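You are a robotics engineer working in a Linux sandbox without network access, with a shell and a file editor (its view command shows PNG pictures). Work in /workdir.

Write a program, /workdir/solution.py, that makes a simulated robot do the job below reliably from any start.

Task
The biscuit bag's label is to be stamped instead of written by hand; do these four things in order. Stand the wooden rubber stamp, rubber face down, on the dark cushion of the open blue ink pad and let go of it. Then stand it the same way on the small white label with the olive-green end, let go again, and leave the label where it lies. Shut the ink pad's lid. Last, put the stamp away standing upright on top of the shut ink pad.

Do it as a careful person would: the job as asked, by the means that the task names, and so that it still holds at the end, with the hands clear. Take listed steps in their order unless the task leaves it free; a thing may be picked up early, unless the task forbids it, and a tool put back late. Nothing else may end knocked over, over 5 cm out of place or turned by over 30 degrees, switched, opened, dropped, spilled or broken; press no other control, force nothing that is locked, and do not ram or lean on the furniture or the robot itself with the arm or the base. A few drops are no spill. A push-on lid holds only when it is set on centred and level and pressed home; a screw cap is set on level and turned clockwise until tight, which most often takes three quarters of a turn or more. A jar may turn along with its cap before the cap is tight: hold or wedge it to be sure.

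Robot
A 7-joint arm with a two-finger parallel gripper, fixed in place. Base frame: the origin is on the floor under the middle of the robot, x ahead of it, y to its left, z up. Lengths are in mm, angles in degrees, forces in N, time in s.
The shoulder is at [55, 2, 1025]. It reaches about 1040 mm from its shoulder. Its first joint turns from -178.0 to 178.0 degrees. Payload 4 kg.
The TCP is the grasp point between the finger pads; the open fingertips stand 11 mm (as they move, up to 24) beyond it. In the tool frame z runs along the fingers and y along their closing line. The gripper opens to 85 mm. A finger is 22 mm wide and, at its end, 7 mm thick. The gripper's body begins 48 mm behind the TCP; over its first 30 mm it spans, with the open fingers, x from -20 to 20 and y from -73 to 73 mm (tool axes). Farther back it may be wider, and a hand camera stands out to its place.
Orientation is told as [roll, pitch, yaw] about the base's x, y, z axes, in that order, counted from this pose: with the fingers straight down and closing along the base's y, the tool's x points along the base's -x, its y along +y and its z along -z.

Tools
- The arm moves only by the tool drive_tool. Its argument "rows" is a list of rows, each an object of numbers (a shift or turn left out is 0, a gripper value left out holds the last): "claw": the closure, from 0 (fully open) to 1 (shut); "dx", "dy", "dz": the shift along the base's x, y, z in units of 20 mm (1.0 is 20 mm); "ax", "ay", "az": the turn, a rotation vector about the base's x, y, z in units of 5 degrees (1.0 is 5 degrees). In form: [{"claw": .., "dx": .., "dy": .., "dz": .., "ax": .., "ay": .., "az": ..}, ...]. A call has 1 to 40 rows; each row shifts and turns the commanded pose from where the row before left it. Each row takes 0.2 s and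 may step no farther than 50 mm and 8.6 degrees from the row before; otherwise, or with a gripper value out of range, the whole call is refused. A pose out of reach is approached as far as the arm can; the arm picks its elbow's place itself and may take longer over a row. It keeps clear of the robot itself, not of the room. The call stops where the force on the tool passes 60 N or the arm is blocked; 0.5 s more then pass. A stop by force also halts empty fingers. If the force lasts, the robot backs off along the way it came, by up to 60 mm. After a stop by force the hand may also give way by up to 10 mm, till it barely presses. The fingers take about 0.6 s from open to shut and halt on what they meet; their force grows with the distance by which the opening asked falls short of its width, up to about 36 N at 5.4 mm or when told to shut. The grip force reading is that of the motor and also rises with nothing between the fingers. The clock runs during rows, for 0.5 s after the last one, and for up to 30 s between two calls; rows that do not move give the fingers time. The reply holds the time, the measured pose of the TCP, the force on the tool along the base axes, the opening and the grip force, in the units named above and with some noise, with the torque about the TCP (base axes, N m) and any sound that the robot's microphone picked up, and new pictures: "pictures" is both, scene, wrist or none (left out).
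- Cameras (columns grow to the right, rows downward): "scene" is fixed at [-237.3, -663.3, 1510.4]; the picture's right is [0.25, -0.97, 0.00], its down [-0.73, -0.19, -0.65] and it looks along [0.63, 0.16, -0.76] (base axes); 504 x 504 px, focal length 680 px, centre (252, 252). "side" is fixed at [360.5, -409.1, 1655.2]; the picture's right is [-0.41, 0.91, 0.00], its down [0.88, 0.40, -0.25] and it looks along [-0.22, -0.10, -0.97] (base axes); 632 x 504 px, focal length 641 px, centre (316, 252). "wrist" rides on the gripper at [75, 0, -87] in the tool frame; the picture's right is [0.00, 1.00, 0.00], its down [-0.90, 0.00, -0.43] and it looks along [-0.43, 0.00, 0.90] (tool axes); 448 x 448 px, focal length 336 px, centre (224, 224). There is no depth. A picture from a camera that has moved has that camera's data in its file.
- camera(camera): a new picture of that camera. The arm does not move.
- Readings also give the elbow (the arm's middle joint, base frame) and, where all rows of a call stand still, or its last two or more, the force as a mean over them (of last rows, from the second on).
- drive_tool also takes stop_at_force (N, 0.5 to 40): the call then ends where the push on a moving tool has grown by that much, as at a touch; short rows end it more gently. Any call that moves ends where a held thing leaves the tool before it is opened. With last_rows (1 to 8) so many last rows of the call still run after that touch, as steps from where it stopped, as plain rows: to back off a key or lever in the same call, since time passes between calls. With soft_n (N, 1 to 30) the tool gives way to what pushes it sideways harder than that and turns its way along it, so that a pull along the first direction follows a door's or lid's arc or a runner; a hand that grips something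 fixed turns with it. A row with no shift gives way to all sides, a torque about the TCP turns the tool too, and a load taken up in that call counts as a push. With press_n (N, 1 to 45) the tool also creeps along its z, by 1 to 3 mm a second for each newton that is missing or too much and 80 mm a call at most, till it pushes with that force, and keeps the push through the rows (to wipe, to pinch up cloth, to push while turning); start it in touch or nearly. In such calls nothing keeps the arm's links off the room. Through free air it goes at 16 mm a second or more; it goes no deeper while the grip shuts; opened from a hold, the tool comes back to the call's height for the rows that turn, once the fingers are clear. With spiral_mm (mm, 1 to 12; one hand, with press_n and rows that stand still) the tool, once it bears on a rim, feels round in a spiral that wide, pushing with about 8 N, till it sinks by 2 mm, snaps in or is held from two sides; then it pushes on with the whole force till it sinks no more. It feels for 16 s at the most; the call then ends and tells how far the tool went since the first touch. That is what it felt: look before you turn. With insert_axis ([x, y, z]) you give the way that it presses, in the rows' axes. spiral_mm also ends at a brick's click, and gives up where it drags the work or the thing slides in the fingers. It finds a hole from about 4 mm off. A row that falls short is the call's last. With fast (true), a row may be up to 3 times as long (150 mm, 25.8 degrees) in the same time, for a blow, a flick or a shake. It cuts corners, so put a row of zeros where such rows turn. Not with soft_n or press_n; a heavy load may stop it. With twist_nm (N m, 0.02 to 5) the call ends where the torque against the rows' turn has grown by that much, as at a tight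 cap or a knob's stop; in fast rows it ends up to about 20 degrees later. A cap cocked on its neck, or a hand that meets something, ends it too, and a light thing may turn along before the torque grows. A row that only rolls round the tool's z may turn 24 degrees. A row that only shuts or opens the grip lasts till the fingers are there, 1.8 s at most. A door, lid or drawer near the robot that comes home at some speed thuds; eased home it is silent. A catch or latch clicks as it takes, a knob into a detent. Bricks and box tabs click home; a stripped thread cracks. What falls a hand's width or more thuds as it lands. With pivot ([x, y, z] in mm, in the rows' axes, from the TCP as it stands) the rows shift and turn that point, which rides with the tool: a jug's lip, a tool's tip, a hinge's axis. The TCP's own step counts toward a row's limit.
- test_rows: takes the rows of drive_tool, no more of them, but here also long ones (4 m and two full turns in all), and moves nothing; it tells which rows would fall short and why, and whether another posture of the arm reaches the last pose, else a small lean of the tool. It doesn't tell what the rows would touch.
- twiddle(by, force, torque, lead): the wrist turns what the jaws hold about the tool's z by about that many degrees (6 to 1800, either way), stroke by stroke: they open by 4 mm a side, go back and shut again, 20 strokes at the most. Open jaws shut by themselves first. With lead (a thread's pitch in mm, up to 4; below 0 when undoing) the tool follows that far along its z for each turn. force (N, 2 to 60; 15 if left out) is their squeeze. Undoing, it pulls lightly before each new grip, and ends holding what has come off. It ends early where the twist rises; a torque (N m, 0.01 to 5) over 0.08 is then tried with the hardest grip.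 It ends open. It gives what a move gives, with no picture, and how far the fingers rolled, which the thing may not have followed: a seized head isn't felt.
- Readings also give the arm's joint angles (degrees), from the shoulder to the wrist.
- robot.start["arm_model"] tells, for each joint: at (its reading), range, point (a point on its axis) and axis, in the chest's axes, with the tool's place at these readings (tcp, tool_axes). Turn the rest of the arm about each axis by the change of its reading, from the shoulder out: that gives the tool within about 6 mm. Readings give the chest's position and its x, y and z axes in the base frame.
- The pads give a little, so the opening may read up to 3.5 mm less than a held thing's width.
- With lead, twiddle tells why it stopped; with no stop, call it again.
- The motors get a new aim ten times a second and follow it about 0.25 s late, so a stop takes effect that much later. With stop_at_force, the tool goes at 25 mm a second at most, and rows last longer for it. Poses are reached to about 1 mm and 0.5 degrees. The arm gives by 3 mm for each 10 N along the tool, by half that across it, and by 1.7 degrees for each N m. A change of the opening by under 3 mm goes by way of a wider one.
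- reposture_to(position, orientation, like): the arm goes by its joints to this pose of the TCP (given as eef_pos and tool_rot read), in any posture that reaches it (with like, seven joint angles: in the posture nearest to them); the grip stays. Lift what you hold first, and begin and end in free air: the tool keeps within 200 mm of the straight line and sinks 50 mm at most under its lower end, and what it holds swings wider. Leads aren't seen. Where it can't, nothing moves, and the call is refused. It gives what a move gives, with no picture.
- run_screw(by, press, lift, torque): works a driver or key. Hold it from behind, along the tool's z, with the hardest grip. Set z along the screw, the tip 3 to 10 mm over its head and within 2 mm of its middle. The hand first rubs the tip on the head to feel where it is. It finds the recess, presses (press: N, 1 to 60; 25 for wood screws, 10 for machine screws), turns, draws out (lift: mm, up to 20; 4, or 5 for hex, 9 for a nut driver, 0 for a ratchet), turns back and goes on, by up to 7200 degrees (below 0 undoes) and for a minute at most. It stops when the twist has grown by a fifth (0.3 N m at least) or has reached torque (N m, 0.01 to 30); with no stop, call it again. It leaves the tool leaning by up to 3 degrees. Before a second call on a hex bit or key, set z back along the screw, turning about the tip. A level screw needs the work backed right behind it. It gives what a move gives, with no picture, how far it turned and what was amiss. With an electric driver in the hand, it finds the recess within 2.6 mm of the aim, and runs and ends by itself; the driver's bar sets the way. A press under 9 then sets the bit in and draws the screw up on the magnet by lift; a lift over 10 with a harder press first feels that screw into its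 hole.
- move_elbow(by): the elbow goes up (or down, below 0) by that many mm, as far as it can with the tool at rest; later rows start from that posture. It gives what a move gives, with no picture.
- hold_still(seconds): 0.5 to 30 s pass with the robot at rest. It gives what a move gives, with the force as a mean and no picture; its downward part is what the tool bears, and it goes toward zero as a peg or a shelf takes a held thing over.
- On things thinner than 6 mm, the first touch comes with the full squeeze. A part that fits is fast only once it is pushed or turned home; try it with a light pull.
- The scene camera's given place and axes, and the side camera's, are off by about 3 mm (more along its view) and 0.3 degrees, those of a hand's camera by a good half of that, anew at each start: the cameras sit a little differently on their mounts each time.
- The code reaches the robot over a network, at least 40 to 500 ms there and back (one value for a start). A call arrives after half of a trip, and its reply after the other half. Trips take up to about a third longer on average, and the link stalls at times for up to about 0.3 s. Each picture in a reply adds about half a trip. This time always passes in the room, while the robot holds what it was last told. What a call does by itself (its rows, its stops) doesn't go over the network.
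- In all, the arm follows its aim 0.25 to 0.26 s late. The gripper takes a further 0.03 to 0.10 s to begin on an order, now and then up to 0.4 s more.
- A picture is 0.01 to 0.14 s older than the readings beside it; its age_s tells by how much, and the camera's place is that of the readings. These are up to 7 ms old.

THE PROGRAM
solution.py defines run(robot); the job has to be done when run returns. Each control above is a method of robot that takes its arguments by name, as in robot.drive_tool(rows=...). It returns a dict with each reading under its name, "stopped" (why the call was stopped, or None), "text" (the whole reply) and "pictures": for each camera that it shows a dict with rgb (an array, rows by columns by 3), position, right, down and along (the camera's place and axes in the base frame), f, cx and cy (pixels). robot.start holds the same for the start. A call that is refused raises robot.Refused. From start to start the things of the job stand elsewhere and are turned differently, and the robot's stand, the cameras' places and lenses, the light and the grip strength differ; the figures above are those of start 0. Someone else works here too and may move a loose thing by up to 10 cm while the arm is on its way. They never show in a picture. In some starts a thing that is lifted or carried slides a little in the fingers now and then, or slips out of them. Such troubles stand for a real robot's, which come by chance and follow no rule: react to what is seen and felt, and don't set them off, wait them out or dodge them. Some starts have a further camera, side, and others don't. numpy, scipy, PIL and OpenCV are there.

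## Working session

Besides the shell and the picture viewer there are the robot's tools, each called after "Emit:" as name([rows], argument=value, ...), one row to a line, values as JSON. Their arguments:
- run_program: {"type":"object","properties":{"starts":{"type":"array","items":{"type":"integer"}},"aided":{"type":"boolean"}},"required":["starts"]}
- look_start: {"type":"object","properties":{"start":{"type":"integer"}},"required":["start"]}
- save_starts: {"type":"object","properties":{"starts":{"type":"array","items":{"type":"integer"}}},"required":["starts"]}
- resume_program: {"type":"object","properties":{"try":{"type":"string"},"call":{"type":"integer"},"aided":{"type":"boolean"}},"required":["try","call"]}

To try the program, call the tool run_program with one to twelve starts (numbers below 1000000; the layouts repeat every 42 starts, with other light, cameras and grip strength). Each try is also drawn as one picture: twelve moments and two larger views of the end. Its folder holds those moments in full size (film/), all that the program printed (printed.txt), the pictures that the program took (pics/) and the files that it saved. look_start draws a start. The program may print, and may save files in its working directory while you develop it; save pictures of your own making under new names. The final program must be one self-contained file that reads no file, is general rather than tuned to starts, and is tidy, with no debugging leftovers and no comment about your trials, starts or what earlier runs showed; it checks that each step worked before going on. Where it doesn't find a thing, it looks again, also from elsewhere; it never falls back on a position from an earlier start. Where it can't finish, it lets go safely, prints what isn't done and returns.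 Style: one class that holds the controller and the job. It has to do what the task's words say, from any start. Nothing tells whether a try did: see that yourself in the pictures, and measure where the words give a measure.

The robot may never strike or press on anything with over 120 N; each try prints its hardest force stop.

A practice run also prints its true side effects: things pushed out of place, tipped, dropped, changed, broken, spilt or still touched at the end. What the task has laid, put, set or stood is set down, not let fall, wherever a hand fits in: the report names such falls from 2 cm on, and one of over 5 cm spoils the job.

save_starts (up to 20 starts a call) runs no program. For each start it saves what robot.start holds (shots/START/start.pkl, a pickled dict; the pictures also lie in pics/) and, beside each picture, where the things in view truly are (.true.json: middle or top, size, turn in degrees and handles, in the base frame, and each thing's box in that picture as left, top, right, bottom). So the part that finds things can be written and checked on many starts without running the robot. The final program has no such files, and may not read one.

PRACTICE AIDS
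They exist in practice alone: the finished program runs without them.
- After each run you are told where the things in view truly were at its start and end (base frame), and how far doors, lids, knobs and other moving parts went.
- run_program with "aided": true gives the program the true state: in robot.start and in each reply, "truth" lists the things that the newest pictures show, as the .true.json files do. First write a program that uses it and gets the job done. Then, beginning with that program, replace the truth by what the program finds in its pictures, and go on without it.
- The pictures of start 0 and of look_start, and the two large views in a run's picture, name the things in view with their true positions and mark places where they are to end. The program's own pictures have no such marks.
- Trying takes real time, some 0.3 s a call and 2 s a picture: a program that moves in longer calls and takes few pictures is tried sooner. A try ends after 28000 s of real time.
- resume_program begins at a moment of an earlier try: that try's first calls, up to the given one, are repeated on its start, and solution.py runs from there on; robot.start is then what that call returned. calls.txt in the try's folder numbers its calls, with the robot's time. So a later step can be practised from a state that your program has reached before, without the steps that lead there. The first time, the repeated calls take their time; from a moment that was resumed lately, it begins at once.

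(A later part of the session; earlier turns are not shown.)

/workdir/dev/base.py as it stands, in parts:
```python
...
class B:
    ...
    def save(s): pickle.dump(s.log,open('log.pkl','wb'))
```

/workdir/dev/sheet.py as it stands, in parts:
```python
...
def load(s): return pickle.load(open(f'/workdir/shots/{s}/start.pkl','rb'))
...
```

View /workdir/dev/a.png

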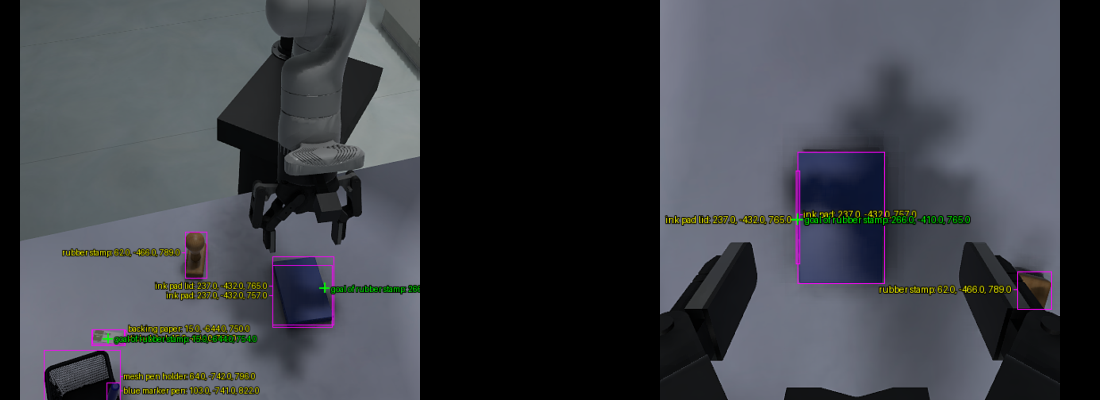

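```bash
cd /workdir; cat > dev/dims.py <<'E'
import sys,json,pickle,glob,itertools
import numpy as np,cv2
from PIL import Image
from scipy.optimize import least_squares
from scipy.spatial.transform import Rotation as Rot
def rz(a): return Rot.from_euler('z',a,degrees=True).as_matrix()
def rx(a): return Rot.from_euler('x',a,degrees=True).as_matrix()
def pic(f):
    p={k:np.array(v) for k,v in json.load(open(f+'.json')).items()}; p['rgb']=np.array(Image.open(f+'.png').convert('RGB')); return p
def proj(p,X):
    v=X-p['position']; z=v@p['along']
    return np.c_[p['cx']+p['f']*(v@p['right'])/z-0.5,p['cy']+p['f']*(v@p['down'])/z-0.5]
def feats(p):
    im=cv2.GaussianBlur(p['rgb'].astype(np.float32),(0,0),0.7)+5
    L=np.log(im); v=im.mean(2); ok=v>np.median(v)
    r=L[...,0]-L[...,1]; b=L[...,2]-L[...,1]
    return r-np.median(r[ok]),b-np.median(b[ok]),v/np.percentile(v,75)
def contour(s,th,near,v):
    u=cv2.resize(s,None,fx=3,fy=3,interpolation=cv2.INTER_LINEAR)>th
    cs,_=cv2.findContours(u.astype(np.uint8),cv2.RETR_EXTERNAL,cv2.CHAIN_APPROX_NONE)
    c=max(cs,key=lambda c:cv2.contourArea(c)/(30+np.linalg.norm(c[:,0].mean(0)/3-near))**2)[::4,0]
    c=(c-1)/3
    bad=cv2.dilate(cv2.erode(((v<0.42)&(abs(s)<0.12)).astype(np.uint8),np.ones((5,5))),np.ones((13,13)))
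    return c[bad[c[:,1].astype(int),c[:,0].astype(int)]==0]
def sd(polys,c):
    o=[]
    for P in polys:
        h=cv2.convexHull(P.astype(np.float32),returnPoints=False)[:,0]; h=P[h]
        e=np.roll(h,-1,0)-h; n=np.c_[e[:,1],-e[:,0]]; n/=np.linalg.norm(n,axis=1)[:,None]+1e-9
        o.append((c@n.T-(n*h).sum(1)).max(1))
    return np.min(o,0)
def box(x,y,z): return np.array(list(itertools.product(x,y,z)),float)
A=np.radians(np.arange(0,360,15))
def ring(r,z): return np.c_[r*np.cos(A),r*np.sin(A),0*A+z]
def stamp(d,cam):
    L,W,z0,z1,ch,r0,r1,zn,R,zc=d
    blk=np.vstack([box([-L,L],[-W+ch,W-ch],[z0+ch,z1-ch]),box([-L+ch,L-ch],[-W,W],[z0+ch,z1-ch]),box([-L+ch,L-ch],[-W+ch,W-ch],[z0,z1])])
    c=np.array([0,0,zc]); w=cam-c; D=np.linalg.norm(w); w/=D; a=np.cross(w,[1,0.1,0]); a/=np.linalg.norm(a); b=np.cross(w,a)
    rr=R*D/np.sqrt(D*D-R*R)
    return [blk,np.vstack([ring(r0,z1),ring(r1,zn)]),np.vstack([ring(r1,zn),c+rr*(np.cos(A)[:,None]*a+np.sin(A)[:,None]*b)])]
if __name__=='__main__':
    V=[]
    for f,c,y in [('004_start4/pics/032',[62,-466,750],-65),('004_start4/pics/037',[62,-466,750],-65),('004_start4/pics/042',[62,-466,750],-65),('005_start4/pics/008',[62,-466,750],-65)]:
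        p=pic('runs/'+f+'_wrist'); r,b,v=feats(p)
        V.append((p,contour(r-b,0.3,proj(p,np.array([c])+[0,0,40])[0],v),np.array(c,float),y))
    def res(x):
        o=[]
        for p,c,t,y in V:
            p=dict(p); p['position']=p['position']+x[10]*p['right']+x[11]*p['down']+x[12]*p['along']
            t=t+[x[13],x[14],0]; R=rz(y+x[15])
            o.append(sd([proj(p,P@R.T+t) for P in stamp(x[:10],(p['position']-t)@R)],c))
        return np.r_[np.concatenate(o),x[10:]*2]
    s=least_squares(res,[31,16,3,22,1.5,8,6.5,38,16,62,0,0,0,0,0,0],loss='soft_l1')
    print(s.x.round(1),np.abs(s.fun).mean()); cam=s.x[10:13]
    V=[]
    for f,a in [('004_start4/pics/%03d'%i,115.1) for i in (7,12,17,22,27)]+[('006_start4/pics/016',0),('006_start4/pics/017',0)]:
        p=pic('runs/'+f+'_wrist'); r,b,v=feats(p); c=np.array([238,-432,750.]) if a else np.array([237.3,-432.4,750.])
        V.append((p,contour(b-r,0.22,proj(p,c[None])[0],v),c,a))
    def pad(d,a):
        L,W,H,L2,y0,y1,z0,z1=d; h=np.array([0,36.3,8])
        return [box([-L,L],[-W,W],[0,H]),box([-50,50],[-30,30],[0,14]),box([-L2,L2],[y0,y1],[z0,z1])@rx(-a).T+h]
    def res(x):
        o=[]
        for p,c,t,a in V:
            p=dict(p); p['position']=p['position']+x[8]*p['right']+x[9]*p['down']+x[10]*p['along']
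            t=t+[x[11],x[12],0]; R=rz(-52+x[13])
            o.append(sd([proj(p,P@R.T+t) for P in pad(x[:8],a)],c))
        return np.r_[np.concatenate(o),x[8:]*2]
    s=least_squares(res,[55,35,8,55,-71,-1,0,7.5,0,0,0,0,0,0],loss='cauchy')
    print(s.x.round(1),np.abs(s.fun).mean())
    p=pic('runs/004_start4/pics/052_wrist'); g=np.mgrid[-20:20:0.1,-35:35:0.1]
    X=np.c_[g[1].ravel(),-g[0].ravel(),0*g[0].ravel()]@rz(21).T+[15,-644,750]
    uv=proj(p,X).astype(np.float32).reshape(400,700,2); r,b,v=feats(p)
    Image.fromarray(cv2.remap(p['rgb'],uv,None,cv2.INTER_CUBIC)).save('dev/b.png')
    for n,f in (('yel',r/2-b),('val',v)):
        m=cv2.remap(f,uv,None,cv2.INTER_CUBIC); print(n,m[130:270,60:660:20].mean(0).round(2)); print(m[60:340:20,250:400].mean(1).round(2))
E
python3 dev/dims.py
cat > dev/handm.py <<'E'
import sys; sys.path.insert(0,'/workdir/dev')
from dims import *
def hand(w):
    h=w/2; tip=24-56.8+np.sqrt(57**2-(h-4.8)**2); o=[]
    for s in (-1,1):
        o.append(box([-11,11],[s*h,s*(h+8)],[tip-38,tip]))
        o.append(np.vstack([box([-14,14],[s*h,s*(h+12)],[tip-36]),box([-20,20],[s*h,s*(h+32)],[tip-55]),box([-20,20],[s*6,s*(h+32)],[-90])]))
    o+= [box([-38,38],[-45,45],[-140,-76]),box([-60,-35],[-20,20],[-120,-80]),box([30,108],[-18,18],[-122,-80]),box([30,92],[-47,47],[-170,-130]),box([-46,46],[-46,46],[-310,-130])]
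    return o
ims=[]
for run,idx,cam in [('005_start4',None,'wrist'),('006_start4',None,'wrist'),('006_start4',None,'scene')]:
    log=pickle.load(open(f'runs/{run}/log.pkl','rb')) if run!='005_start4' else None
for f,w in [('004_start4/pics/032',85),('005_start4/pics/008',60),('005_start4/pics/012',31.4),('006_start4/pics/015',0)]:
    p=pic('runs/'+f+'_wrist'); q=dict(position=np.array([75,0,-87.5]),right=np.array([0,1,0.]),down=np.array([-0.903,0,-0.43]),along=np.array([-0.43,0,0.903]),f=336.3,cx=224,cy=224)
    im=(255*(p['rgb']/255.)**0.6).astype(np.uint8).copy()
    for P in hand(w)[:5]:
        z=(P-q['position'])@q['along']
        if z.min()<3: continue
        cv2.polylines(im,[cv2.convexHull(proj(q,P).astype(np.int32))],True,(255,0,0),1)
    ims.append(cv2.resize(im,(400,400),interpolation=cv2.INTER_AREA))
log=pickle.load(open('runs/006_start4/log.pkl','rb'))
for r in [log[1],log[-3],log[-2],log[-1]]:
    p=r['pictures']['scene']; R=Rot.from_euler('xyz',r['tool_rot'],degrees=True).as_matrix()@np.diag([-1.,1,-1]); t=np.array(r['eef_pos'])
    c=proj(p,(t-R[:,2]*70)[None])[0]; k=1.7
    im=cv2.warpAffine((255*(p['rgb']/255.)**0.6).astype(np.uint8),np.array([[k,0,200-k*c[0]],[0,k,200-k*c[1]]]),(400,400))
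    for P in hand(r['width']): cv2.polylines(im,[cv2.convexHull(((proj(p,P@R.T+t)-c)*k+200).astype(np.int32))],True,(255,0,0),1)
    ims.append(im)
Image.fromarray(np.vstack([np.hstack(ims[:4]),np.hstack(ims[4:])])).save('dev/a.png')
E
python3 dev/handm.py
```

```text
[31.3 14.9 10.8 16.4  1.5  8.7  6.6 35.3 15.5 62.1  0.4  0.3 -5.8 -0.9
 -0.5  0.1] 0.5040181718402098
[ 55.7  35.7   9.5  55.8 -73.4  -1.6   1.6   7.7   1.    0.2  -7.3  -0.5
  -0.   -0.1] 0.8752774660740796
yel [0.   0.   0.01 0.1  0.23 0.23 0.22 0.23 0.23 0.23 0.12 0.09 0.08 0.08
 0.09 0.09 0.09 0.09 0.09 0.09 0.09 0.09 0.09 0.09 0.09 0.09 0.05 0.01
 0.01 0.01]
[0.01 0.   0.   0.07 0.09 0.09 0.09 0.09 0.09 0.09 0.09 0.1  0.05 0.01]
val [0.71 0.71 0.71 0.71 0.58 0.57 0.6  0.59 0.57 0.57 0.78 0.8  0.83 0.88
 0.95 1.01 1.11 1.17 1.2  1.24 1.28 1.32 1.21 1.09 1.06 1.01 0.96 0.99
 1.03 1.06]
[0.83 0.83 0.82 0.9  0.94 0.83 0.91 0.93 0.93 0.95 0.95 1.02 0.79 0.82]
```

View /workdir/dev/a.png

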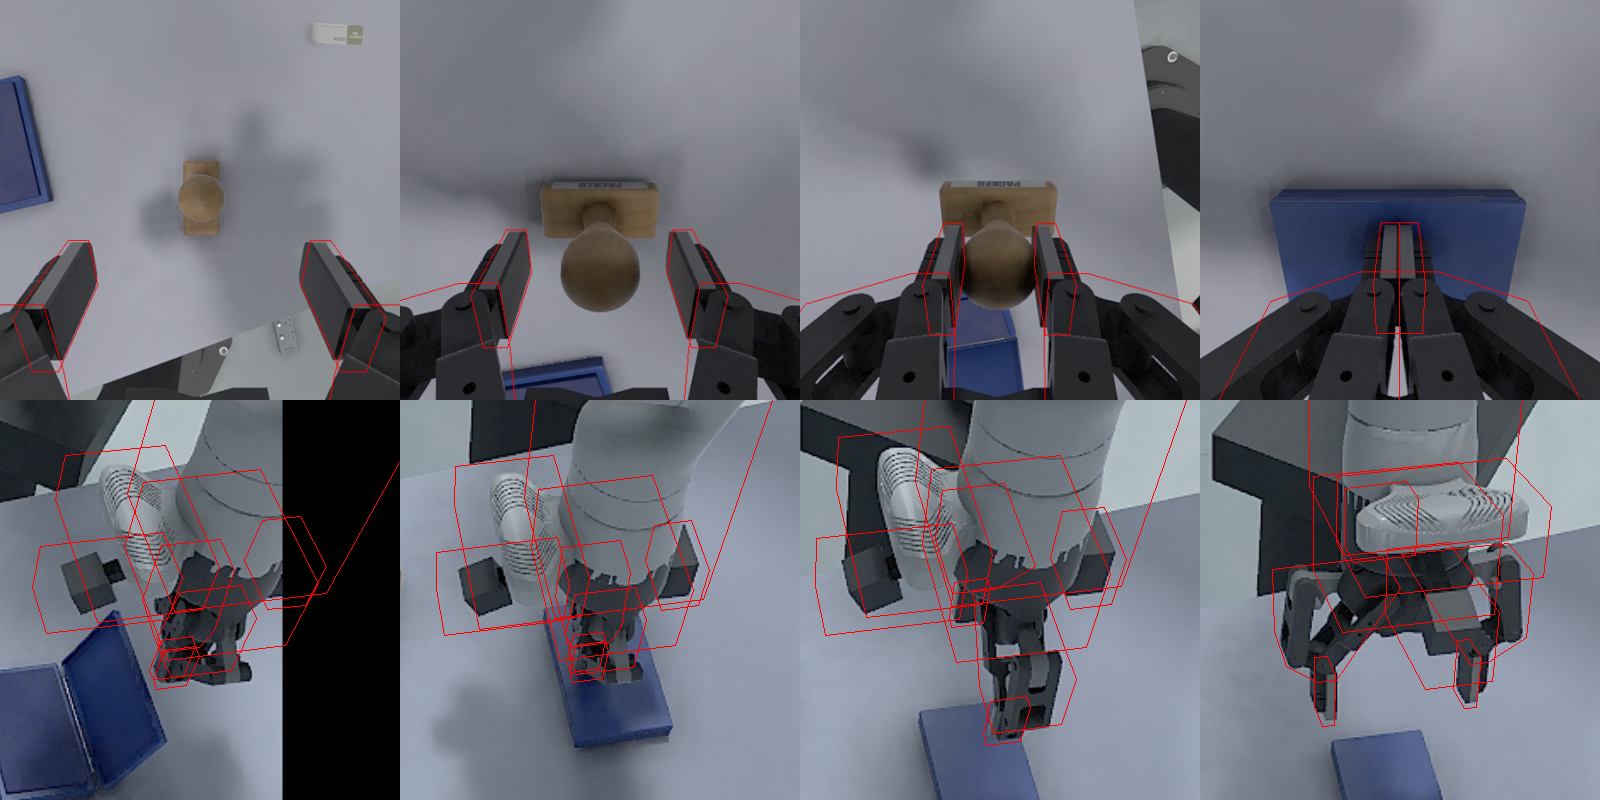

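```bash
cd /workdir; cat > dev/ov.py <<'E'
import sys; sys.path.insert(0,'/workdir/dev')
from dims import *
ims=[]
def show(f,parts,c,k):
    p=pic('runs/'+f+'_wrist'); c=proj(p,np.array([c],float))[0]
    im=cv2.warpAffine((255*(p['rgb']/255.)**0.6).astype(np.uint8),np.array([[k,0,250-k*c[0]],[0,k,250-k*c[1]]]),(500,500),flags=cv2.INTER_CUBIC)
    for P in parts(p): cv2.polylines(im,[cv2.convexHull(((proj(p,P)-c)*k+250).astype(np.int32))],True,(255,0,0),1)
    ims.append(im)
for i in (7,12,22):
    show('004_start4/pics/%03d'%i,lambda p:[P@rz(-52).T+[238,-432,750] for P in [box([-55,55],[-35,35],[0,8]),box([-50,50],[-30,30],[13.9,14]),box([-55,55],[-71.3,-1.3],[0,7.5])@rx(-115.1).T+[0,36.3,8]]],[255,-418,770],1.9)
for f in ('004_start4/pics/037','004_start4/pics/042','005_start4/pics/008'):
    t=np.array([62,-466,750.]);R=rz(-65)
    show(f,lambda p:[P@R.T+t for P in stamp([31,16,4,20,1.5,8.5,6.5,35,16,62],(p['position']-t)@R)],[62,-466,785],3.2 if '004' in f else 2.5)
Image.fromarray(np.vstack([np.hstack(ims[:3]),np.hstack(ims[3:])])).save('dev/a.png')
E
python3 dev/ov.py
```

```text
(no output)
```

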